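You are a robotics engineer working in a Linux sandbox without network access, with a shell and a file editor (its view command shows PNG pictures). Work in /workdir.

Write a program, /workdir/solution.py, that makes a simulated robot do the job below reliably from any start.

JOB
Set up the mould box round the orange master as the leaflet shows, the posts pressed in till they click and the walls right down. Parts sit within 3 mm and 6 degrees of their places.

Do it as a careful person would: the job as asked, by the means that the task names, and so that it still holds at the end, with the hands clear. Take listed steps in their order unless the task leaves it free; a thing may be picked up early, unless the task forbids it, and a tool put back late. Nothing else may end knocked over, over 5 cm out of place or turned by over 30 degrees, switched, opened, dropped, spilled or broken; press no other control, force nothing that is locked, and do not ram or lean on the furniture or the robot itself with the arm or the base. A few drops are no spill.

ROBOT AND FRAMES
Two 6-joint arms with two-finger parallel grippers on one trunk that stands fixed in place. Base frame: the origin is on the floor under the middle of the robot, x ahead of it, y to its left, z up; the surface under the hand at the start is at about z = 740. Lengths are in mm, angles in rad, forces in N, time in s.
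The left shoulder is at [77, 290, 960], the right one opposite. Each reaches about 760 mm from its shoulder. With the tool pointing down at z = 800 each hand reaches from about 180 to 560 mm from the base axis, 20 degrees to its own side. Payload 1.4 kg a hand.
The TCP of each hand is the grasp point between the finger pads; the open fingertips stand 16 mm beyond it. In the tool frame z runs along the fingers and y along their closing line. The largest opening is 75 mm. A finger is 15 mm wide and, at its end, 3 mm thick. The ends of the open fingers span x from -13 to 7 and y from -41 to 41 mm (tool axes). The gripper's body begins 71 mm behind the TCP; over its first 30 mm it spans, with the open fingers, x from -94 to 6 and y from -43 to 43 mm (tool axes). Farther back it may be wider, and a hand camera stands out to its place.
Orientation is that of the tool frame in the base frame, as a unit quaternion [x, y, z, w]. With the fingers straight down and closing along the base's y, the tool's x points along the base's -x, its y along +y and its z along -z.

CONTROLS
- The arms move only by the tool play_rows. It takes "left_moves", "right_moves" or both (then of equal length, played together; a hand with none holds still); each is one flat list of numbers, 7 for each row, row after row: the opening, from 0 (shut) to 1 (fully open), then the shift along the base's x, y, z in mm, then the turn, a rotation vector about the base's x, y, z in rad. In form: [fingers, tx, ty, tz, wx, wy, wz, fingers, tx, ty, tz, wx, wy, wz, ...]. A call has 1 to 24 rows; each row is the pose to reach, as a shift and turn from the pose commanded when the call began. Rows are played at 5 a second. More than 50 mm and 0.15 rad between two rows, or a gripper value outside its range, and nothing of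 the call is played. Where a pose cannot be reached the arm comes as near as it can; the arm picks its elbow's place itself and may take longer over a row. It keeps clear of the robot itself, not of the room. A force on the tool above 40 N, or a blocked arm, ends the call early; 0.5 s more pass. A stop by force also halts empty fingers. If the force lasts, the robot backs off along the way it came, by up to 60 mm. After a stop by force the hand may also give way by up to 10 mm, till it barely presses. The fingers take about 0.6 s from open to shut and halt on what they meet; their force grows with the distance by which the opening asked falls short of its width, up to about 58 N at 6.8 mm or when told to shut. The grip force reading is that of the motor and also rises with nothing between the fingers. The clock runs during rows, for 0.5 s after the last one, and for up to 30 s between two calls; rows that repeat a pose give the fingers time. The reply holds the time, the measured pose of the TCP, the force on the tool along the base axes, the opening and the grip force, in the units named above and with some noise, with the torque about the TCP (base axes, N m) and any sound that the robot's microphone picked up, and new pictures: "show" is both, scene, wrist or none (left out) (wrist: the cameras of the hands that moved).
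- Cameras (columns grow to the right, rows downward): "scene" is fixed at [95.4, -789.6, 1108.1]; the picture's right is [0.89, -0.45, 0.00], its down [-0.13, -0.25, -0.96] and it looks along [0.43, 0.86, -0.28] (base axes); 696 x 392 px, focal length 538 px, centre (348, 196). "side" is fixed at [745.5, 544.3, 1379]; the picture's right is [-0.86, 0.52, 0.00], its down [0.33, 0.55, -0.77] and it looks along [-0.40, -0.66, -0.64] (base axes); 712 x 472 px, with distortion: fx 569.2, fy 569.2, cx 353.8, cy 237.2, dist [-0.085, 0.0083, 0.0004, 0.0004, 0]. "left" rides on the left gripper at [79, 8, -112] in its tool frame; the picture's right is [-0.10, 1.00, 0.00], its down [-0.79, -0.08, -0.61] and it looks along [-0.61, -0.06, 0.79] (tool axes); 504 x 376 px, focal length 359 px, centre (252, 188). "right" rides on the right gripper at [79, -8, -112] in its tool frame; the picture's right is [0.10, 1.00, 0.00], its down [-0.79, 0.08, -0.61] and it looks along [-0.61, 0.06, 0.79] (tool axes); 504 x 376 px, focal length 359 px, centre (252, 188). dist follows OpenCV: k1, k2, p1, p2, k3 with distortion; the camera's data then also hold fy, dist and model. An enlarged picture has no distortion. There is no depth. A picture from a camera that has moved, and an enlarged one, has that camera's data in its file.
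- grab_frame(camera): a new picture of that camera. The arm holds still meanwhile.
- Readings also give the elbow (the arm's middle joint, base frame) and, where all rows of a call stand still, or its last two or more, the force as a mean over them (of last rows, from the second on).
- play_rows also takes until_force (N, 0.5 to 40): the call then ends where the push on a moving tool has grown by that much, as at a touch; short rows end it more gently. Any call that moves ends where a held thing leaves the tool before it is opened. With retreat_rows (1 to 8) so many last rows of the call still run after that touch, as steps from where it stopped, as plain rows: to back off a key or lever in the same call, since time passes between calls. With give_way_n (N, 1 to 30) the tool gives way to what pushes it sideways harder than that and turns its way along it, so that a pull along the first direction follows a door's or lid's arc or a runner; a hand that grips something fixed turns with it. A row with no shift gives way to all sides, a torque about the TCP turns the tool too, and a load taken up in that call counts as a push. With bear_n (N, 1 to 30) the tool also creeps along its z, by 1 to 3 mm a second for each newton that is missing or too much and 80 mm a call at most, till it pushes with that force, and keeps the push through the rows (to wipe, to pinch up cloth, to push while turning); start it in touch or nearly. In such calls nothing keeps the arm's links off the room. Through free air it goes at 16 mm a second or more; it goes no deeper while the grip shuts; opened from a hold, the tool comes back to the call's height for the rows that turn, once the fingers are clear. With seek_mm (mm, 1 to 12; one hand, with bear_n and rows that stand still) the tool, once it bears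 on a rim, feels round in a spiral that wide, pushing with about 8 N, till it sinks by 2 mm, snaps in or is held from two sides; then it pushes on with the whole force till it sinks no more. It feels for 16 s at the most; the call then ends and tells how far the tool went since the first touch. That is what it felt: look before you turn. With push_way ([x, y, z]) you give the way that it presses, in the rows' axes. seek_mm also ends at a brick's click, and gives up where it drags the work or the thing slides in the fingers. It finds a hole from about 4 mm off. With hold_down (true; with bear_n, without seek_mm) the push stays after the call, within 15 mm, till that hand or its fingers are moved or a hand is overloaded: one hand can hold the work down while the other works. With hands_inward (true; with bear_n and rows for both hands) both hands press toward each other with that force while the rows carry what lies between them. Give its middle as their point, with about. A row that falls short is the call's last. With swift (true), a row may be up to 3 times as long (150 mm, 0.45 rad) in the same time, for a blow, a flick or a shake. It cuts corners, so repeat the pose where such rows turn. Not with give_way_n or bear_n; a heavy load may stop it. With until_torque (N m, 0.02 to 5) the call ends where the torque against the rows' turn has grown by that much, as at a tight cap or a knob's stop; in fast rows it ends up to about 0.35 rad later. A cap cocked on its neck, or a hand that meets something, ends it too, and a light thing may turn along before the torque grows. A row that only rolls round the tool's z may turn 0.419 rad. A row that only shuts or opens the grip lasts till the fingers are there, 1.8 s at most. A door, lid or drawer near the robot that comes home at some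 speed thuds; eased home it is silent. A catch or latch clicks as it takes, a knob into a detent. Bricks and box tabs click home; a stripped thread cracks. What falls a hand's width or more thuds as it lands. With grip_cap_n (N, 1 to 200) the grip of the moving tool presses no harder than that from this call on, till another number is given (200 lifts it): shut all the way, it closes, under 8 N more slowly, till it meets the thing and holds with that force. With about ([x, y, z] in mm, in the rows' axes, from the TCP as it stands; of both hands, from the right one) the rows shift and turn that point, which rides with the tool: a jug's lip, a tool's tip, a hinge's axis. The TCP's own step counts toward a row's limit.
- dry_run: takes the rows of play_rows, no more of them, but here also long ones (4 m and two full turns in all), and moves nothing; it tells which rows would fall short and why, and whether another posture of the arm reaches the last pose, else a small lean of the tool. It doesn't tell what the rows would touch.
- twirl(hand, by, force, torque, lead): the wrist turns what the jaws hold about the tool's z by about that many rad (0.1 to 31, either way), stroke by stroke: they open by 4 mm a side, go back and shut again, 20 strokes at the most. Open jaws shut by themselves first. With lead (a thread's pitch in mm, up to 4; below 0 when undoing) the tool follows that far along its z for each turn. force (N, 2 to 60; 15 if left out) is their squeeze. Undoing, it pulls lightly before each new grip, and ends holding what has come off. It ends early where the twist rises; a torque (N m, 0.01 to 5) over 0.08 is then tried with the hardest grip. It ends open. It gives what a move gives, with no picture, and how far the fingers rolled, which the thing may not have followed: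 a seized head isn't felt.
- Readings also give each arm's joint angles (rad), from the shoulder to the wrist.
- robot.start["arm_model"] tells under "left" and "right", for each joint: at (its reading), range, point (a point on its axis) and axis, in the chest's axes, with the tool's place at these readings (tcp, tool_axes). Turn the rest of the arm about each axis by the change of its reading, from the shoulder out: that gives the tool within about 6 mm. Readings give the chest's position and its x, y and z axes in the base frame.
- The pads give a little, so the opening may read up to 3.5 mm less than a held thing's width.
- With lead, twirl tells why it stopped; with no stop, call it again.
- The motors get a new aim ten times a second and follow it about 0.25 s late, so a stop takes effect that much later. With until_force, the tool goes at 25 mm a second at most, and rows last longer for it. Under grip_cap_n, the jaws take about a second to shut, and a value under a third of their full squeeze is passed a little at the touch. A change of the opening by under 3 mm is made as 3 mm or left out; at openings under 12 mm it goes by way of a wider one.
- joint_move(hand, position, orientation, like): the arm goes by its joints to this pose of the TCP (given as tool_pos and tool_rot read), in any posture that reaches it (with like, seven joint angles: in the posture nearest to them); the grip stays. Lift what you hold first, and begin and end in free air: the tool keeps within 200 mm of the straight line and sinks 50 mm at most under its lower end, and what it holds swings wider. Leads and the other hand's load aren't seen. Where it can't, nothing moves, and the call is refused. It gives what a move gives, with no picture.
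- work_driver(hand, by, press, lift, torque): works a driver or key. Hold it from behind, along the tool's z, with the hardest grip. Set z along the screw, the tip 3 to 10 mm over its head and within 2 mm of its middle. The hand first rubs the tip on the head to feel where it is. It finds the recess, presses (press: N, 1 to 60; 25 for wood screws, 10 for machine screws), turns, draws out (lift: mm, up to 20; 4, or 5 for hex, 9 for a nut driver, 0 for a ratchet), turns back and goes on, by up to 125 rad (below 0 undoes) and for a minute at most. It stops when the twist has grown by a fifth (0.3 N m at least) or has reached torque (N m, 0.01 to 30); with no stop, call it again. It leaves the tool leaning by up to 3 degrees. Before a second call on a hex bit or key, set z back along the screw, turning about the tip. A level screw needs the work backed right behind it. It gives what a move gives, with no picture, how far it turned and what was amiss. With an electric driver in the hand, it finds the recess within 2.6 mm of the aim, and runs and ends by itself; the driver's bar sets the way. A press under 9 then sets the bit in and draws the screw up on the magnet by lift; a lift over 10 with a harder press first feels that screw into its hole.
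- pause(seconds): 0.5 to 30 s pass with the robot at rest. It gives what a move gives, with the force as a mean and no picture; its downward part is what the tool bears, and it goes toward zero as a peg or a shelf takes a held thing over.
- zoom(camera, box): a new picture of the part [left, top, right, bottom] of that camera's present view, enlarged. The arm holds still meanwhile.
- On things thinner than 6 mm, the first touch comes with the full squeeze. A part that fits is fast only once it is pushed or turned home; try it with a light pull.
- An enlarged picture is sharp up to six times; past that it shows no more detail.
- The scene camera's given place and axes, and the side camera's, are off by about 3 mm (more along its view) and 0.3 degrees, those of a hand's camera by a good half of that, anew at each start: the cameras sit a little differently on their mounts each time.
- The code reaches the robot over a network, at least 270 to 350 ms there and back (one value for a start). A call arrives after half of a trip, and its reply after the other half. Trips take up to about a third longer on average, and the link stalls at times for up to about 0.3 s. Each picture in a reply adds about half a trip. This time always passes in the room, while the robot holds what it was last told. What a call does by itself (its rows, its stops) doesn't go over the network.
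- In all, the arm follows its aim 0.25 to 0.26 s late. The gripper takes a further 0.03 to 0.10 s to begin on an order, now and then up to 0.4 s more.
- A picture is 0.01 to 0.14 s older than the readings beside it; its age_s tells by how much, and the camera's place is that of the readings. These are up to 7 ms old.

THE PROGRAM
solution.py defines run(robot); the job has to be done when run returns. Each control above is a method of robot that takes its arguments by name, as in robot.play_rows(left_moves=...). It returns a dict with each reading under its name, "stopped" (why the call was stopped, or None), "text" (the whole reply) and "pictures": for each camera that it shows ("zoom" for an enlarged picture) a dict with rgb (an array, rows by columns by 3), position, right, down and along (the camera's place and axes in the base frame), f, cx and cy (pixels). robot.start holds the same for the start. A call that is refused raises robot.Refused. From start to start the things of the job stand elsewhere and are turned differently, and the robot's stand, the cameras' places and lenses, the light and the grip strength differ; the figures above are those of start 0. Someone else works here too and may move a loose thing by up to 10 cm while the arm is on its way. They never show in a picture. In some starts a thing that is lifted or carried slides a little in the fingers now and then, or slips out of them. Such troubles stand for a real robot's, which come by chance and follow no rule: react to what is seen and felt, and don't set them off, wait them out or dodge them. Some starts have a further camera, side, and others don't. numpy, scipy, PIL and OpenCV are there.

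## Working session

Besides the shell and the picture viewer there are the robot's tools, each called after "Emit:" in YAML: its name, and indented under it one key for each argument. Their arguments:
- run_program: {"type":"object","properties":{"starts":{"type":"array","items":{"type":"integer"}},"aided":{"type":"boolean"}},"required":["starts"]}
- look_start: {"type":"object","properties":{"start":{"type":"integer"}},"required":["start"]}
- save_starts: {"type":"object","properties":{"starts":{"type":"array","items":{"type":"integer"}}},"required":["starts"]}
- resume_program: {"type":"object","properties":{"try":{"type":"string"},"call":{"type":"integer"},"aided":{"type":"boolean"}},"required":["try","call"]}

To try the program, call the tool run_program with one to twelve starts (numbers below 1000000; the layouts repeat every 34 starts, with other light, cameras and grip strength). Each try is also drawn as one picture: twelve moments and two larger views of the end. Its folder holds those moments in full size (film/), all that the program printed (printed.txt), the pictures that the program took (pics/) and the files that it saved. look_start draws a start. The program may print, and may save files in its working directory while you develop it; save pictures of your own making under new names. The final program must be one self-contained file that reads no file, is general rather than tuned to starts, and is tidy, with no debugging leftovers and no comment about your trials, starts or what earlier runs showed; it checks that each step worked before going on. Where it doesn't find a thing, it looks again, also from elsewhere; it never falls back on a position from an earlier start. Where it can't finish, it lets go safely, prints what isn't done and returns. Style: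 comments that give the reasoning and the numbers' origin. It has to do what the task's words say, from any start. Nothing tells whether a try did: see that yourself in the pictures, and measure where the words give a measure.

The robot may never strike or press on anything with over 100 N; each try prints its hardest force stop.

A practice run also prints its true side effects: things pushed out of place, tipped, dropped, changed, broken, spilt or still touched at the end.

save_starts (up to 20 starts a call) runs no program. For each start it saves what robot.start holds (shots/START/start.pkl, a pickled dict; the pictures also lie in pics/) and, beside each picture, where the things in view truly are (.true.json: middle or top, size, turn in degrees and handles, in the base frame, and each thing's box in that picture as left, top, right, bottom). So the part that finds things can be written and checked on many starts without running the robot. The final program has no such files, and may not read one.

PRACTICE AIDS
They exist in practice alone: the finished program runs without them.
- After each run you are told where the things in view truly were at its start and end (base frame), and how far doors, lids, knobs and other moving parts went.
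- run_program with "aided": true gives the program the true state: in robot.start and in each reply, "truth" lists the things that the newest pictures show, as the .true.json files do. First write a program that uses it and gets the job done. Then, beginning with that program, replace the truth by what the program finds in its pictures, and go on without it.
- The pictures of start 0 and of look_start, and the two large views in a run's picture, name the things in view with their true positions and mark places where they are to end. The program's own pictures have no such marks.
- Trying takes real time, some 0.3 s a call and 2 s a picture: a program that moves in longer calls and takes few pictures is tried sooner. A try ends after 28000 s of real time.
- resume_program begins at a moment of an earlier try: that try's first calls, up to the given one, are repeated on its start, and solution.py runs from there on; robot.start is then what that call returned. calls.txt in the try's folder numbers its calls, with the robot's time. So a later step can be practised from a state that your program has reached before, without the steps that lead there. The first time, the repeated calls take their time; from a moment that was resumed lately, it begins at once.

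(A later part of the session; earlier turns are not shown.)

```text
truly, at the end (base frame, mm): mould base plate middle [472.0, 73.0, 752.0], turned -7.0 degrees; fluted master model middle [472.0, 73.0, 772.0], turned -118.0 degrees; long white wall middle [467.0, 31.0, 782.0], turned -7.0 degrees; notched blue wall middle [526.0, 66.0, 782.0], turned 84.0 degrees; long white wall middle [476.0, 114.0, 782.0], turned -7.0 degrees; notched blue wall middle [417.0, 80.0, 782.0], turned 83.0 degrees; yellow bridge bar middle [471.0, 74.0, 805.0], turned -7.0 degrees; red pouring funnel middle [821.0, 321.0, 763.0], turned 104.0 degrees; slotted corner post middle [422.0, 121.0, 780.0], turned 83.0 degrees; slotted corner post middle [531.0, 108.0, 780.0], turned 83.0 degrees; slotted corner post middle [521.0, 25.0, 780.0], turned -98.0 degrees; slotted corner post middle [412.0, 37.0, 780.0], turned -97.0 degrees; small orange stud middle [541.0, -412.0, 760.0], turned -90.0 degrees; large teal stud middle [541.0, -370.0, 760.0], turned -90.0 degrees; small orange stud middle [541.0, -328.0, 760.0], turned -90.0 degrees; stud holder middle [562.0, -370.0, 749.0], turned -90.0 degrees
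cal 14 1.6 [array([-0.1, -0.3,  0.3,  1.5,  0.5, -2.2]), array([-0.5,  0.4, -0.3,  3.5, -1.2,  1.6])]
DRILL white wall lift [ 446. -179.  805.] 354
TROUBLE Moved the white wall slipped out 357
DRILL blue wall lift [ 492. -161.  825.] 457
TROUBLE Moved the blue wall slipped out 460
TROUBLE Trouble the bridge lies otherwise than it did 575
DRILL funnel way [723. 285. 863.] 626
TROUBLE Moved the funnel slipped out 629
TROUBLE Moved no way was found to move a funnel 638
TROUBLE Moved no way was found to move a funnel 647
TROUBLE Moved no way was found to move a funnel 656
TROUBLE Moved no way was found to move a funnel 665
TROUBLE Moved no way was found to move a funnel 674
TROUBLE Moved no way was found to move a funnel 683
TROUBLE Moved no way was found to move a funnel 692
TROUBLE Moved no way was found to move a funnel 701
TROUBLE Moved no way was found to move a funnel 710
TROUBLE Moved no way was found to move a funnel 719
TROUBLE Moved no way was found to move a funnel 728
Stopped: no way was found to move a funnel.
Not built in: 1 x funnel.
cpu 196 s, wall 1364 s, 732 calls {'play_rows': [419, 511.5], 'joint_move': [2, 0.6], 'grab_frame': [157, 93.3], 'zoom': [151, 95.0], 'pause': [3, 1.2]}

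start 87: the program ran to its end; ended at 1450 s after 718 calls; force stops 0; side effects: none; picture: runs/020_start87/film.png
truly, at the start (base frame, mm): mould base plate middle [369.0, -19.0, 752.0], turned 11.0 degrees; fluted master model middle [665.0, 190.0, 756.0], turned 57.0 degrees; long white wall middle [325.0, -269.0, 774.0], turned -62.0 degrees; notched blue wall middle [367.0, -246.0, 774.0], turned -62.0 degrees; long white wall middle [409.0, -223.0, 774.0], turned -62.0 degrees; notched blue wall middle [452.0, -200.0, 774.0], turned -62.0 degrees; yellow bridge bar middle [586.0, -103.0, 749.0], turned 98.0 degrees; red pouring funnel middle [647.0, 14.0, 763.0], turned -103.0 degrees; slotted corner post middle [348.0, 130.0, 750.0], turned -167.0 degrees; slotted corner post middle [437.0, 155.0, 783.0], turned -91.0 degrees; slotted corner post middle [490.0, 206.0, 783.0], turned -91.0 degrees; slotted corner post middle [489.0, 154.0, 783.0], turned -91.0 degrees; wall holder middle [388.0, -235.0, 750.0], turned -62.0 degrees; small orange stud middle [441.0, -428.0, 760.0], turned -90.0 degrees; teal t-shirt middle [371.0, 689.0, 766.0], its own corners (two of the hem, then the upper outer ends) [[389.0, 681.0, 741.0], [355.0, 740.0, 741.0], [333.0, 776.0, 745.0], [437.0, 616.0, 741.0]], the middle of its top edge [371.0, 804.0, 741.0], 24% lying open; small orange stud middle [483.0, -428.0, 760.0], turned -90.0 degrees
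truly, at the end (base frame, mm): mould base plate middle [369.0, -19.0, 752.0], turned 11.0 degrees; fluted master model middle [369.0, -18.0, 772.0], turned 37.0 degrees; long white wall middle [377.0, -60.0, 782.0], turned 11.0 degrees; notched blue wall middle [423.0, -9.0, 782.0], turned 101.0 degrees; long white wall middle [361.0, 22.0, 782.0], turned -170.0 degrees; notched blue wall middle [315.0, -29.0, 782.0], turned -79.0 degrees; yellow bridge bar middle [368.0, -20.0, 805.0], turned -169.0 degrees; red pouring funnel middle [368.0, -20.0, 822.0], turned -176.0 degrees; slotted corner post middle [323.0, -70.0, 780.0], turned 100.0 degrees; slotted corner post middle [415.0, 33.0, 780.0], turned -80.0 degrees; slotted corner post middle [307.0, 13.0, 780.0], turned 10.0 degrees; slotted corner post middle [431.0, -50.0, 780.0], turned -169.0 degrees; small orange stud middle [441.0, -428.0, 760.0], turned -90.0 degrees; large teal stud middle [441.0, -470.0, 760.0], turned -90.0 degrees; small orange stud middle [441.0, -512.0, 760.0], turned -90.0 degrees; stud holder middle [462.0, -470.0, 749.0], turned -90.0 degrees
cal 14 1.9 [array([-0.2,  0.2, -0.6, -2.3, -0.3,  0.7]), array([ 0.2,  0.1, -0. ,  1.7,  1. , -0.6])]
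DRILL white wall way [ 402. -149.  868.] 381
TROUBLE Moved the white wall slipped out 384
DRILL blue wall over [315. -30. 861.] 499
TROUBLE Moved the blue wall slipped out 502
DRILL funnel lift [643.  21. 808.] 650
TROUBLE Moved the funnel slipped out 653
The mould box is set up.
cpu 221 s, wall 1479 s, 718 calls {'play_rows': [386, 548.7], 'joint_move': [2, 0.6], 'grab_frame': [144, 87.2], 'zoom': [183, 118.9], 'pause': [3, 1.5]}

start 77: the program ran to its end; ended at 1375 s after 723 calls; force stops 0; side effects: none; picture: runs/020_start77/film.png
truly, at the start (base frame, mm): mould base plate middle [431.0, 63.0, 752.0], turned -89.0 degrees; fluted master model middle [556.0, 11.0, 756.0], turned 83.0 degrees; long white wall middle [391.0, -163.0, 774.0], turned -66.0 degrees; notched blue wall middle [435.0, -144.0, 774.0], turned -66.0 degrees; long white wall middle [479.0, -125.0, 774.0], turned -66.0 degrees; notched blue wall middle [523.0, -106.0, 774.0], turned -66.0 degrees; yellow bridge bar middle [587.0, 129.0, 749.0], turned 72.0 degrees; red pouring funnel middle [471.0, 358.0, 763.0], turned -68.0 degrees; slotted corner post middle [346.0, 309.0, 750.0], turned -114.0 degrees; slotted corner post middle [335.0, 196.0, 750.0], turned -45.0 degrees; slotted corner post middle [473.0, 262.0, 783.0], turned -94.0 degrees; slotted corner post middle [469.0, 211.0, 783.0], turned -94.0 degrees; post holder middle [445.0, 238.0, 750.0], turned -94.0 degrees; wall holder middle [457.0, -135.0, 750.0], turned -66.0 degrees; small orange stud middle [441.0, -328.0, 760.0], turned -90.0 degrees; funnel holder middle [566.0, 305.0, 752.0], turned -90.0 degrees
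truly, at the end (base frame, mm): mould base plate middle [431.0, 63.0, 752.0], turned -89.0 degrees; fluted master model middle [431.0, 63.0, 772.0], turned 25.0 degrees; long white wall middle [473.0, 64.0, 782.0], turned -89.0 degrees; notched blue wall middle [430.0, 118.0, 782.0], turned -179.0 degrees; long white wall middle [389.0, 62.0, 782.0], turned -89.0 degrees; notched blue wall middle [432.0, 8.0, 782.0], turned 1.0 degrees; yellow bridge bar middle [430.0, 64.0, 805.0], turned 91.0 degrees; red pouring funnel middle [430.0, 64.0, 822.0], turned -129.0 degrees; slotted corner post middle [472.0, 119.0, 780.0], turned 91.0 degrees; slotted corner post middle [388.0, 117.0, 780.0], turned 91.0 degrees; slotted corner post middle [390.0, 7.0, 780.0], turned -89.0 degrees; slotted corner post middle [474.0, 9.0, 780.0], turned -89.0 degrees; small orange stud middle [441.0, -412.0, 760.0], turned -90.0 degrees; large teal stud middle [441.0, -370.0, 760.0], turned -90.0 degrees; small orange stud middle [441.0, -328.0, 760.0], turned -90.0 degrees; large teal stud middle [483.0, -412.0, 760.0], turned -90.0 degrees
cal 14 1.3 [array([-1.1,  0.1, -0.3,  0.7, -2.8,  2.1]), array([ 0.8,  0. , -0.1,  1. ,  1.8, -5.1])]
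DRILL white wall lift [ 473. -122.  791.] 466
DRILL blue wall lift [ 430. -142.  794.] 540
DRILL funnel way [483. 240. 865.] 661
TROUBLE Moved the funnel slipped out 664
The mould box is set up.
cpu 174 s, wall 1332 s, 723 calls {'play_rows': [359, 482.4], 'joint_move': [2, 0.6], 'grab_frame': [150, 93.4], 'zoom': [209, 136.0], 'pause': [3, 1.7]}

start 68: the program ran to its end; ended at 1411 s after 721 calls; force stops 0; side effects: none; picture: runs/020_start68/film.png
truly, at the start (base frame, mm): mould base plate middle [461.0, -51.0, 752.0], turned -92.0 degrees; fluted master model middle [327.0, -1.0, 756.0], turned 113.0 degrees; long white wall middle [392.0, -241.0, 774.0], turned -111.0 degrees; notched blue wall middle [437.0, -258.0, 774.0], turned -111.0 degrees; long white wall middle [482.0, -275.0, 774.0], turned -111.0 degrees; notched blue wall middle [527.0, -292.0, 774.0], turned -111.0 degrees; yellow bridge bar middle [613.0, -78.0, 749.0], turned -94.0 degrees; red pouring funnel middle [602.0, 69.0, 763.0], turned 129.0 degrees; slotted corner post middle [388.0, 218.0, 750.0], turned -18.0 degrees; slotted corner post middle [336.0, 132.0, 750.0], turned 48.0 degrees; slotted corner post middle [443.0, 153.0, 783.0], turned -100.0 degrees; slotted corner post middle [434.0, 101.0, 783.0], turned -100.0 degrees; wall holder middle [459.0, -266.0, 750.0], turned -111.0 degrees; small orange stud middle [441.0, -428.0, 760.0], turned -90.0 degrees; teal t-shirt middle [371.0, 689.0, 766.0], its own corners (two of the hem, then the upper outer ends) [[389.0, 681.0, 741.0], [355.0, 740.0, 741.0], [333.0, 776.0, 745.0], [437.0, 616.0, 741.0]], the middle of its top edge [371.0, 804.0, 741.0], 24% lying open; small orange stud middle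 [483.0, -428.0, 760.0], turned -90.0 degrees
truly, at the end (base frame, mm): mould base plate middle [461.0, -51.0, 752.0], turned -92.0 degrees; fluted master model middle [461.0, -51.0, 772.0], turned 155.0 degrees; long white wall middle [419.0, -50.0, 782.0], turned -92.0 degrees; notched blue wall middle [463.0, 4.0, 782.0], turned 178.0 degrees; long white wall middle [503.0, -53.0, 782.0], turned -92.0 degrees; notched blue wall middle [458.0, -106.0, 782.0], turned 178.0 degrees; yellow bridge bar middle [460.0, -51.0, 805.0], turned -92.0 degrees; red pouring funnel middle [460.0, -51.0, 822.0], turned 36.0 degrees; slotted corner post middle [417.0, -104.0, 780.0], turned 178.0 degrees; slotted corner post middle [421.0, 6.0, 780.0], turned 177.0 degrees; slotted corner post middle [501.0, -107.0, 780.0], turned -92.0 degrees; slotted corner post middle [505.0, 3.0, 780.0], turned -2.0 degrees; small orange stud middle [441.0, -428.0, 760.0], turned -90.0 degrees; large teal stud middle [441.0, -470.0, 760.0], turned -90.0 degrees; small orange stud middle [441.0, -512.0, 760.0], turned -90.0 degrees; stud holder middle [462.0, -470.0, 749.0], turned -90.0 degrees
cal 14 1.5 [array([ 0.3,  0. ,  0. ,  0.5,  1.4, -1.5]), array([-0.1,  0.2,  0.1,  0.3,  1.2, -2. ])]
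DRILL white wall way [ 495. -237.  870.] 427
TROUBLE Moved the white wall slipped out 430
DRILL blue wall lift [ 435. -258.  790.] 521
TROUBLE Moved the blue wall slipped out 524
DRILL funnel way [548.  15. 866.] 646
TROUBLE Moved the funnel slipped out 649
The mould box is set up.
cpu 213 s, wall 1463 s, 721 calls {'play_rows': [384, 506.7], 'joint_move': [2, 0.7], 'grab_frame': [146, 90.5], 'zoom': [186, 122.0], 'pause': [3, 1.5]}

start 71: the program ran to its end; ended at 1471 s after 745 calls; force stops 0; side effects: none; picture: runs/020_start71/film.png
truly, at the start (base frame, mm): mould base plate middle [402.0, 6.0, 752.0], turned -36.0 degrees; fluted master model middle [687.0, 232.0, 756.0], turned -91.0 degrees; long white wall middle [441.0, -177.0, 774.0], turned -92.0 degrees; notched blue wall middle [489.0, -179.0, 774.0], turned -92.0 degrees; long white wall middle [537.0, -180.0, 774.0], turned -92.0 degrees; notched blue wall middle [585.0, -181.0, 774.0], turned -92.0 degrees; yellow bridge bar middle [616.0, -12.0, 749.0], turned 9.0 degrees; red pouring funnel middle [481.0, 398.0, 763.0], turned 51.0 degrees; slotted corner post middle [393.0, 212.0, 750.0], turned 130.0 degrees; slotted corner post middle [373.0, 163.0, 750.0], turned -76.0 degrees; slotted corner post middle [490.0, 249.0, 783.0], turned -76.0 degrees; slotted corner post middle [502.0, 199.0, 783.0], turned -76.0 degrees; post holder middle [471.0, 218.0, 750.0], turned -76.0 degrees; wall holder middle [513.0, -179.0, 750.0], turned -92.0 degrees; small orange stud middle [491.0, -378.0, 760.0], turned -90.0 degrees; small orange stud middle [533.0, -378.0, 760.0], turned -90.0 degrees
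truly, at the end (base frame, mm): mould base plate middle [402.0, 6.0, 752.0], turned -36.0 degrees; fluted master model middle [401.0, 7.0, 772.0], turned -82.0 degrees; long white wall middle [427.0, 40.0, 782.0], turned -36.0 degrees; notched blue wall middle [357.0, 38.0, 782.0], turned 54.0 degrees; long white wall middle [377.0, -28.0, 782.0], turned -36.0 degrees; notched blue wall middle [446.0, -27.0, 782.0], turned -126.0 degrees; yellow bridge bar middle [401.0, 6.0, 805.0], turned -36.0 degrees; red pouring funnel middle [400.0, 6.0, 822.0], turned -59.0 degrees; slotted corner post middle [382.0, 73.0, 780.0], turned 144.0 degrees; slotted corner post middle [333.0, 5.0, 780.0], turned 54.0 degrees; slotted corner post middle [421.0, -60.0, 780.0], turned 54.0 degrees; slotted corner post middle [471.0, 8.0, 780.0], turned -126.0 degrees; large teal stud middle [491.0, -420.0, 760.0], turned -90.0 degrees; small orange stud middle [491.0, -462.0, 760.0], turned -90.0 degrees; small orange stud middle [491.0, -378.0, 760.0], turned -90.0 degrees; stud holder middle [512.0, -420.0, 749.0], turned -90.0 degrees
cal 14 1.7 [array([ 0.2,  0.2, -0.3,  0. ,  1.8, -2.5]), array([-0.6,  0.5, -0.3,  0.3, -1.5,  1.5])]
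DRILL white wall over [427.  40. 862.] 443
TROUBLE Moved the white wall slipped out 446
DRILL blue wall way [ 468. -142.  869.] 511
TROUBLE Moved the blue wall slipped out 514
DRILL funnel over [399.   5. 856.] 667
TROUBLE Moved the funnel slipped out 670
The mould box is set up.
cpu 206 s, wall 1467 s, 745 calls {'play_rows': [396, 531.8], 'joint_move': [2, 0.6], 'grab_frame': [147, 91.4], 'zoom': [197, 125.5], 'pause': [3, 1.9]}

start 73: the program ran to its end; ended at 1511 s after 735 calls; force stops 0; side effects: none; picture: runs/020_start73/film.png
truly, at the start (base frame, mm): mould base plate middle [340.0, -98.0, 752.0], turned 26.0 degrees; fluted master model middle [305.0, 178.0, 756.0], turned 118.0 degrees; long white wall middle [313.0, -284.0, 774.0], turned -87.0 degrees; notched blue wall middle [361.0, -282.0, 774.0], turned -87.0 degrees; long white wall middle [409.0, -279.0, 774.0], turned -87.0 degrees; notched blue wall middle [457.0, -277.0, 774.0], turned -87.0 degrees; yellow bridge bar middle [584.0, -42.0, 749.0], turned 160.0 degrees; red pouring funnel middle [519.0, -144.0, 763.0], turned 49.0 degrees; slotted corner post middle [426.0, 102.0, 783.0], turned -87.0 degrees; slotted corner post middle [429.0, 50.0, 783.0], turned -87.0 degrees; slotted corner post middle [452.0, 180.0, 750.0], turned -75.0 degrees; slotted corner post middle [481.0, 54.0, 783.0], turned -87.0 degrees; wall holder middle [385.0, -280.0, 750.0], turned -87.0 degrees; teal t-shirt middle [371.0, 639.0, 766.0], its own corners (two of the hem, then the upper outer ends) [[389.0, 631.0, 741.0], [355.0, 690.0, 741.0], [333.0, 726.0, 745.0], [437.0, 566.0, 741.0]], the middle of its top edge [371.0, 754.0, 741.0], 24% lying open; small orange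 stud middle [441.0, -478.0, 760.0], turned -90.0 degrees; small orange stud middle [483.0, -478.0, 760.0], turned -90.0 degrees
truly, at the end (base frame, mm): mould base plate middle [340.0, -98.0, 752.0], turned 26.0 degrees; fluted master model middle [340.0, -98.0, 772.0], turned 84.0 degrees; long white wall middle [358.0, -135.0, 782.0], turned -153.0 degrees; notched blue wall middle [389.0, -73.0, 782.0], turned -64.0 degrees; long white wall middle [321.0, -60.0, 782.0], turned -153.0 degrees; notched blue wall middle [291.0, -122.0, 782.0], turned 116.0 degrees; yellow bridge bar middle [340.0, -98.0, 805.0], turned -154.0 degrees; red pouring funnel middle [340.0, -98.0, 822.0], turned 179.0 degrees; slotted corner post middle [371.0, -36.0, 780.0], turned 116.0 degrees; slotted corner post middle [272.0, -84.0, 780.0], turned -64.0 degrees; slotted corner post middle [309.0, -160.0, 780.0], turned 116.0 degrees; slotted corner post middle [408.0, -111.0, 780.0], turned 26.0 degrees; small orange stud middle [441.0, -478.0, 760.0], turned -90.0 degrees; large teal stud middle [441.0, -520.0, 760.0], turned -90.0 degrees; wall holder middle [387.0, -281.0, 750.0], turned -87.0 degrees; small orange stud middle [441.0, -562.0, 760.0], turned -90.0 degrees
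cal 14 1.5 [array([-0.3,  0.8, -0.1, -1.6,  1.2,  0.1]), array([ 1. , -1.3,  0.4,  3. ,  2.3, -3.5])]
TROUBLE Stopped the right arm stopped: a row was out of reach 338
DRILL white wall lift [ 409. -278.  824.] 409
TROUBLE Moved the white wall slipped out 412
TROUBLE Trouble the white wall isn't under the hand 429
DRILL blue wall way [ 424. -215.  869.] 513
TROUBLE Moved the blue wall slipped out 516
DRILL funnel lift [ 517. -144.  799.] 667
TROUBLE Moved the funnel slipped out 670
The mould box is set up.
cpu 211 s, wall 1480 s, 735 calls {'play_rows': [394, 556.8], 'joint_move': [3, 1.3], 'grab_frame': [150, 97.9], 'zoom': [184, 124.1], 'pause': [3, 1.3]}

start 78: the program ran to its end; ended at 2086 s after 977 calls; force stops 0; side effects: none; picture: runs/020_start78/film.png
truly, at the start (base frame, mm): mould base plate middle [338.0, -34.0, 752.0], turned 35.0 degrees; fluted master model middle [566.0, 27.0, 756.0], turned 134.0 degrees; long white wall middle [483.0, -278.0, 774.0], turned -73.0 degrees; notched blue wall middle [529.0, -264.0, 774.0], turned -73.0 degrees; long white wall middle [575.0, -249.0, 774.0], turned -73.0 degrees; notched blue wall middle [621.0, -235.0, 774.0], turned -73.0 degrees; yellow bridge bar middle [543.0, -131.0, 749.0], turned -2.0 degrees; red pouring funnel middle [538.0, 325.0, 763.0], turned 49.0 degrees; slotted corner post middle [431.0, 230.0, 750.0], turned -23.0 degrees; slotted corner post middle [357.0, 126.0, 750.0], turned -160.0 degrees; slotted corner post middle [482.0, 182.0, 783.0], turned -93.0 degrees; slotted corner post middle [480.0, 131.0, 783.0], turned -93.0 degrees; teal t-shirt middle [371.0, 689.0, 766.0], its own corners (two of the hem, then the upper outer ends) [[389.0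, 681.0, 741.0], [355.0, 740.0, 741.0], [333.0, 776.0, 745.0], [437.0, 616.0, 741.0]], the middle of its top edge [371.0, 804.0, 741.0], 24% lying open; post holder middle [455.0, 158.0, 750.0], turned -93.0 degrees; wall holder middle [552.0, -256.0, 750.0], turned -73.0 degrees; small orange stud middle [441.0, -428.0, 760.0], turned -90.0 degrees
truly, at the end (base frame, mm): mould base plate middle [338.0, -34.0, 752.0], turned 35.0 degrees; fluted master model middle [338.0, -33.0, 772.0], turned -161.0 degrees; long white wall middle [362.0, -68.0, 782.0], turned 35.0 degrees; notched blue wall middle [293.0, -65.0, 782.0], turned 125.0 degrees; long white wall middle [314.0, 1.0, 782.0], turned -145.0 degrees; notched blue wall middle [383.0, -2.0, 782.0], turned 125.0 degrees; yellow bridge bar middle [337.0, -33.0, 805.0], turned 35.0 degrees; red pouring funnel middle [336.0, -33.0, 822.0], turned -114.0 degrees; slotted corner post middle [407.0, -36.0, 780.0], turned -144.0 degrees; slotted corner post middle [317.0, -100.0, 780.0], turned -55.0 degrees; slotted corner post middle [359.0, 32.0, 780.0], turned -55.0 degrees; slotted corner post middle [269.0, -31.0, 780.0], turned -55.0 degrees; small orange stud middle [441.0, -428.0, 760.0], turned -90.0 degrees; large teal stud middle [441.0, -470.0, 760.0], turned -90.0 degrees; small orange stud middle [441.0, -512.0, 760.0], turned -90.0 degrees; stud holder middle [462.0, -470.0, 749.0], turned -90.0 degrees
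cal 14 2.1 [array([-0.7,  0.5, -0.1, -0.8, -0.9, -1.6]), array([-0.3, -0. , -0.4, -0.2, -0.2,  2.3])]
DRILL white wall way [ 533. -209.  873.] 452
TROUBLE Moved the white wall slipped out 455
TROUBLE Trouble the white wall wasn't gripped 474
TROUBLE Moved the white wall wasn't gripped 483
TROUBLE Moved the white wall isn't where it was 499
TROUBLE Trouble the white wall isn't under the hand 520
TROUBLE Moved the white wall wasn't gripped 530
TROUBLE Moved no way was found to move a white wall 579
DRILL blue wall lift [ 616. -239.  788.] 794
DRILL funnel lift [528. 325. 793.] 904
TROUBLE Moved the funnel slipped out 907
The mould box is set up.
cpu 759 s, wall 2426 s, 977 calls {'play_rows': [495, 669.0], 'joint_move': [3, 0.9], 'grab_frame': [213, 119.5], 'zoom': [263, 155.2], 'pause': [3, 1.6]}

start 79: the program ran to its end; ended at 1435 s after 737 calls; force stops 0; side effects: none; picture: runs/020_start79/film.png
truly, at the start (base frame, mm): mould base plate middle [426.0, 35.0, 752.0], turned -1.0 degrees; fluted master model middle [680.0, 208.0, 756.0], turned -115.0 degrees; long white wall middle [448.0, -127.0, 774.0], turned -87.0 degrees; notched blue wall middle [496.0, -124.0, 774.0], turned -87.0 degrees; long white wall middle [544.0, -121.0, 774.0], turned -87.0 degrees; notched blue wall middle [592.0, -118.0, 774.0], turned -87.0 degrees; yellow bridge bar middle [616.0, 88.0, 749.0], turned 83.0 degrees; red pouring funnel middle [662.0, 391.0, 763.0], turned -11.0 degrees; slotted corner post middle [397.0, 249.0, 750.0], turned -35.0 degrees; slotted corner post middle [430.0, 157.0, 750.0], turned -19.0 degrees; slotted corner post middle [521.0, 315.0, 750.0], turned -11.0 degrees; slotted corner post middle [538.0, 204.0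, 783.0], turned -84.0 degrees; post holder middle [509.0, 227.0, 750.0], turned -84.0 degrees; wall holder middle [520.0, -122.0, 750.0], turned -87.0 degrees; small orange stud middle [491.0, -328.0, 760.0], turned -90.0 degrees; small orange stud middle [533.0, -328.0, 760.0], turned -90.0 degrees
truly, at the end (base frame, mm): mould base plate middle [426.0, 35.0, 752.0], turned -1.0 degrees; fluted master model middle [425.0, 35.0, 772.0], turned -160.0 degrees; long white wall middle [425.0, -7.0, 782.0], turned 179.0 degrees; notched blue wall middle [481.0, 35.0, 782.0], turned -91.0 degrees; long white wall middle [426.0, 77.0, 782.0], turned 179.0 degrees; notched blue wall middle [371.0, 36.0, 782.0], turned -91.0 degrees; yellow bridge bar middle [425.0, 36.0, 805.0], turned 179.0 degrees; red pouring funnel middle [425.0, 35.0, 822.0], turned -92.0 degrees; slotted corner post middle [370.0, -7.0, 780.0], turned -90.0 degrees; slotted corner post middle [481.0, 76.0, 780.0], turned 90.0 degrees; slotted corner post middle [371.0, 77.0, 780.0], turned 89.0 degrees; slotted corner post middle [480.0, -8.0, 780.0], turned -90.0 degrees; small orange stud middle [491.0, -412.0, 760.0], turned -90.0 degrees; large teal stud middle [491.0, -370.0, 760.0], turned -90.0 degrees; small orange stud middle [491.0, -328.0, 760.0], turned -90.0 degrees; stud holder middle [512.0, -370.0, 749.0], turned -90.0 degrees
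cal 14 1.1 [array([ 0.5, -0.4, -0.2, -3.8,  4.2, -1.8]), array([ 0.4,  0.3, -0.2,  5.2,  1.4,  0.5])]
DRILL white wall lift [ 447. -128.  797.] 468
DRILL blue wall way [460. -63. 869.] 538
TROUBLE Moved the blue wall slipped out 541
DRILL funnel way [610. 212. 865.] 668
TROUBLE Moved the funnel slipped out 671
The mould box is set up.
cpu 169 s, wall 1357 s, 737 calls {'play_rows': [393, 530.0], 'joint_move': [2, 0.6], 'grab_frame': [149, 93.8], 'zoom': [190, 126.8], 'pause': [3, 1.7]}

start 85: the program ran to its end; ended at 2875 s after 1283 calls; force stops 0; side effects: none; picture: runs/020_start85/film.png
truly, at the start (base frame, mm): mould base plate middle [506.0, 110.0, 752.0], turned 180.0 degrees; fluted master model middle [608.0, 243.0, 756.0], turned 160.0 degrees; long white wall middle [391.0, -45.0, 774.0], turned -110.0 degrees; notched blue wall middle [436.0, -62.0, 774.0], turned -110.0 degrees; long white wall middle [481.0, -79.0, 774.0], turned -110.0 degrees; notched blue wall middle [526.0, -95.0, 774.0], turned -110.0 degrees; yellow bridge bar middle [662.0, 43.0, 749.0], turned 82.0 degrees; red pouring funnel middle [687.0, 462.0, 763.0], turned 97.0 degrees; slotted corner post middle [417.0, 337.0, 750.0], turned 17.0 degrees; slotted corner post middle [385.0, 268.0, 750.0], turned 66.0 degrees; slotted corner post middle [495.0, 389.0, 750.0], turned 87.0 degrees; slotted corner post middle [528.0, 264.0, 783.0], turned -90.0 degrees; small orange stud middle [491.0, -362.0, 760.0], turned -90.0 degrees; post holder middle [502.0, 290.0, 750.0], turned -90.0 degrees; large teal stud middle [491.0, -320.0, 760.0], turned -90.0 degrees; small orange stud middle [491.0, -278.0, 760.0], turned -90.0 degrees
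truly, at the end (base frame, mm): mould base plate middle [506.0, 110.0, 752.0], turned 180.0 degrees; fluted master model middle [505.0, 110.0, 772.0], turned 160.0 degrees; long white wall middle [506.0, 152.0, 782.0], turned 0.0 degrees; notched blue wall middle [451.0, 111.0, 782.0], turned -90.0 degrees; long white wall middle [506.0, 68.0, 782.0], turned 179.0 degrees; notched blue wall middle [561.0, 109.0, 782.0], turned -90.0 degrees; yellow bridge bar middle [506.0, 110.0, 805.0], turned 179.0 degrees; red pouring funnel middle [696.0, 366.0, 756.0], turned 77.0 degrees; slotted corner post middle [451.0, 69.0, 780.0], turned 180.0 degrees; slotted corner post middle [561.0, 152.0, 780.0], turned 180.0 degrees; slotted corner post middle [451.0, 153.0, 780.0], turned 89.0 degrees; slotted corner post middle [561.0, 68.0, 780.0], turned -90.0 degrees; small orange stud middle [491.0, -362.0, 760.0], turned -90.0 degrees; large teal stud middle [491.0, -320.0, 760.0], turned -90.0 degrees; large teal stud middle [533.0, -362.0, 760.0], turned -90.0 degrees; small orange stud middle [491.0, -278.0, 760.0], turned -90.0 degrees
cal 14 1.0 [array([ 0.3, -0.2, -0.6, -2.1,  0.6,  3. ]), array([ 0.5,  0.2, -0.4, -0.5,  1.6,  3. ])]
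DRILL white wall lift [477. -80. 787.] 447
DRILL blue wall lift [431. -59. 796.] 532
TROUBLE Trouble the bridge can't be set there as it is held 1024
TROUBLE Trouble the bridge has slid in the fingers 1032
TROUBLE Moved the bridge didn't stay in its place 1074
DRILL funnel way [673. 363. 865.] 1131
TROUBLE Moved the funnel slipped out 1134
TROUBLE Moved no way was found to move a funnel 1147
TROUBLE Moved no way was found to move a funnel 1162
TROUBLE Moved no way was found to move a funnel 1175
TROUBLE Moved no way was found to move a funnel 1188
TROUBLE Moved no way was found to move a funnel 1201
TROUBLE Moved no way was found to move a funnel 1214
TROUBLE Moved no way was found to move a funnel 1227
TROUBLE Moved no way was found to move a funnel 1240
TROUBLE Moved no way was found to move a funnel 1253
TROUBLE Moved no way was found to move a funnel 1266
TROUBLE Moved no way was found to move a funnel 1279
Stopped: no way was found to move a funnel.
Not built in: 1 x funnel.
cpu 308 s, wall 2332 s, 1283 calls {'play_rows': [799, 1269.4], 'joint_move': [3, 0.9], 'grab_frame': [252, 147.3], 'zoom': [226, 147.3], 'pause': [3, 1.8]}
```

```bash
cd /workdir && ls && wc -l src/* && cat build.sh && cat exp9.py && cat src/dev_log.py
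```

```text
__pycache__
build.sh
cal0.pkl
cals.pkl
data.py
dev.py
ed.py
exp1.py
exp10.py
exp11.py
exp2.py
exp3.py
exp4.py
exp5.py
exp6.py
exp7.py
exp8.py
exp9.py
exp_base.py
feas.py
feas2.py
floors.pkl
h_job_v1.py
leaf.pkl
m1.py
m2.py
m3.py
m4.py
m5.py
m6.py
m7.py
m8.py
maps.py
mont.py
nl.py
ov.py
pics
plate_par.pkl
plate_sg.pkl
q.py
runs
search.pkl
shots
sight.pkl
solution.py
src
src_v2
src_v3
src_v4
st.py
start0
t1.py
t10.py
t11.py
t12.py
t13.py
t14.py
t15.py
t16.py
t17.py
t18.py
t19.py
t2.py
t20.py
t21.py
t22.py
t23.py
t24.py
t25.py
t26.py
t27.py
t28.py
t29.py
t3.py
t30.py
t31.py
t32.py
t33.py
t34.py
t35.py
t36.py
t37.py
t38.py
t39.py
t4.py
t40.py
t41.py
t5.py
t6.py
t7.py
t8.py
t9.py
tr.py
truth.py
   176 src/a_kin.py
   335 src/b_vision.py
   323 src/c_parts.py
   174 src/d_find.py
    53 src/dev_log.py
   276 src/e_plan.py
   275 src/f_arm.py
   396 src/g_scene.py
   489 src/h_job.py
  2497 total
#!/bin/sh
# build.sh [extra files...]: development build with the logging wrapper
cd /workdir && cat src/[a-z]_*.py "$@" src/dev_log.py > solution.py && python3 -m py_compile solution.py
WALL_LIMIT = 2200
MISHAPS = 6

# ---------------------------------------------------------------- development only
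import pickle, hashlib, time as _time, traceback, signal, threading, os, sys
WALL_LIMIT = globals().get("WALL_LIMIT", 600)
CPU_GAP_LIMIT = 200
def _strip(r):
    out = dict(r)
    out["pictures"] = {c: dict(p, rgb=hashlib.md5(np.ascontiguousarray(p["rgb"]).tobytes()).hexdigest()) for c, p in (r.get("pictures") or {}).items()}
    return out
class Watchdog(BaseException):
    pass
class Logged:
    def __init__(self, robot):
        self.r = robot; self.start = robot.start; self.Refused = robot.Refused
        self.log = [("start", {}, _strip(robot.start))]
        self.notes = []; self.t0 = _time.time(); self.cpu = _time.process_time(); self.wait = {}
    def note(self, *a):
        self.notes.append((len(self.log) - 1,) + a)
    def __getattr__(self, name):
        f = getattr(self.r, name)
        def call(**kw):
            t = _time.time()
            if t - self.t0 > WALL_LIMIT: raise Watchdog("wall limit")
            try:
                r = f(**kw)
            except self.Refused as e:
                self.log.append((name, kw, {"refused": str(e)})); raise
            finally:
                self.cpu = _time.process_time()
            w = self.wait.setdefault(name, [0, 0.0]); w[0] += 1; w[1] = round(w[1] + _time.time() - t, 1)
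            self.log.append((name, kw, _strip(r)))
            return r
        return call
    def save(self):
        pickle.dump({"log": self.log, "notes": self.notes}, open("log.pkl", "wb"))
_run = run
def run(robot):
    global LOG
    L = LOG = Logged(robot)
    t0 = _time.process_time()
    done = threading.Event(); main = threading.main_thread().ident
    def guard():
        while not done.wait(5):
            if _time.process_time() - L.cpu > CPU_GAP_LIMIT or _time.time() - L.t0 > WALL_LIMIT + 90:
                print("WATCHDOG"); traceback.print_stack(sys._current_frames()[main], file=sys.stdout); L.save(); sys.stdout.flush(); os._exit(1)
    threading.Thread(target=guard, daemon=True).start()
    try:
        _run(L)
    except Watchdog as e:
        print("WATCHDOG", e)
    finally:
        done.set(); L.save()
        print("cpu %.0f s, wall %.0f s, %d calls" % (_time.process_time() - t0, _time.time() - L.t0, len(L.log) - 1), L.wait)
```

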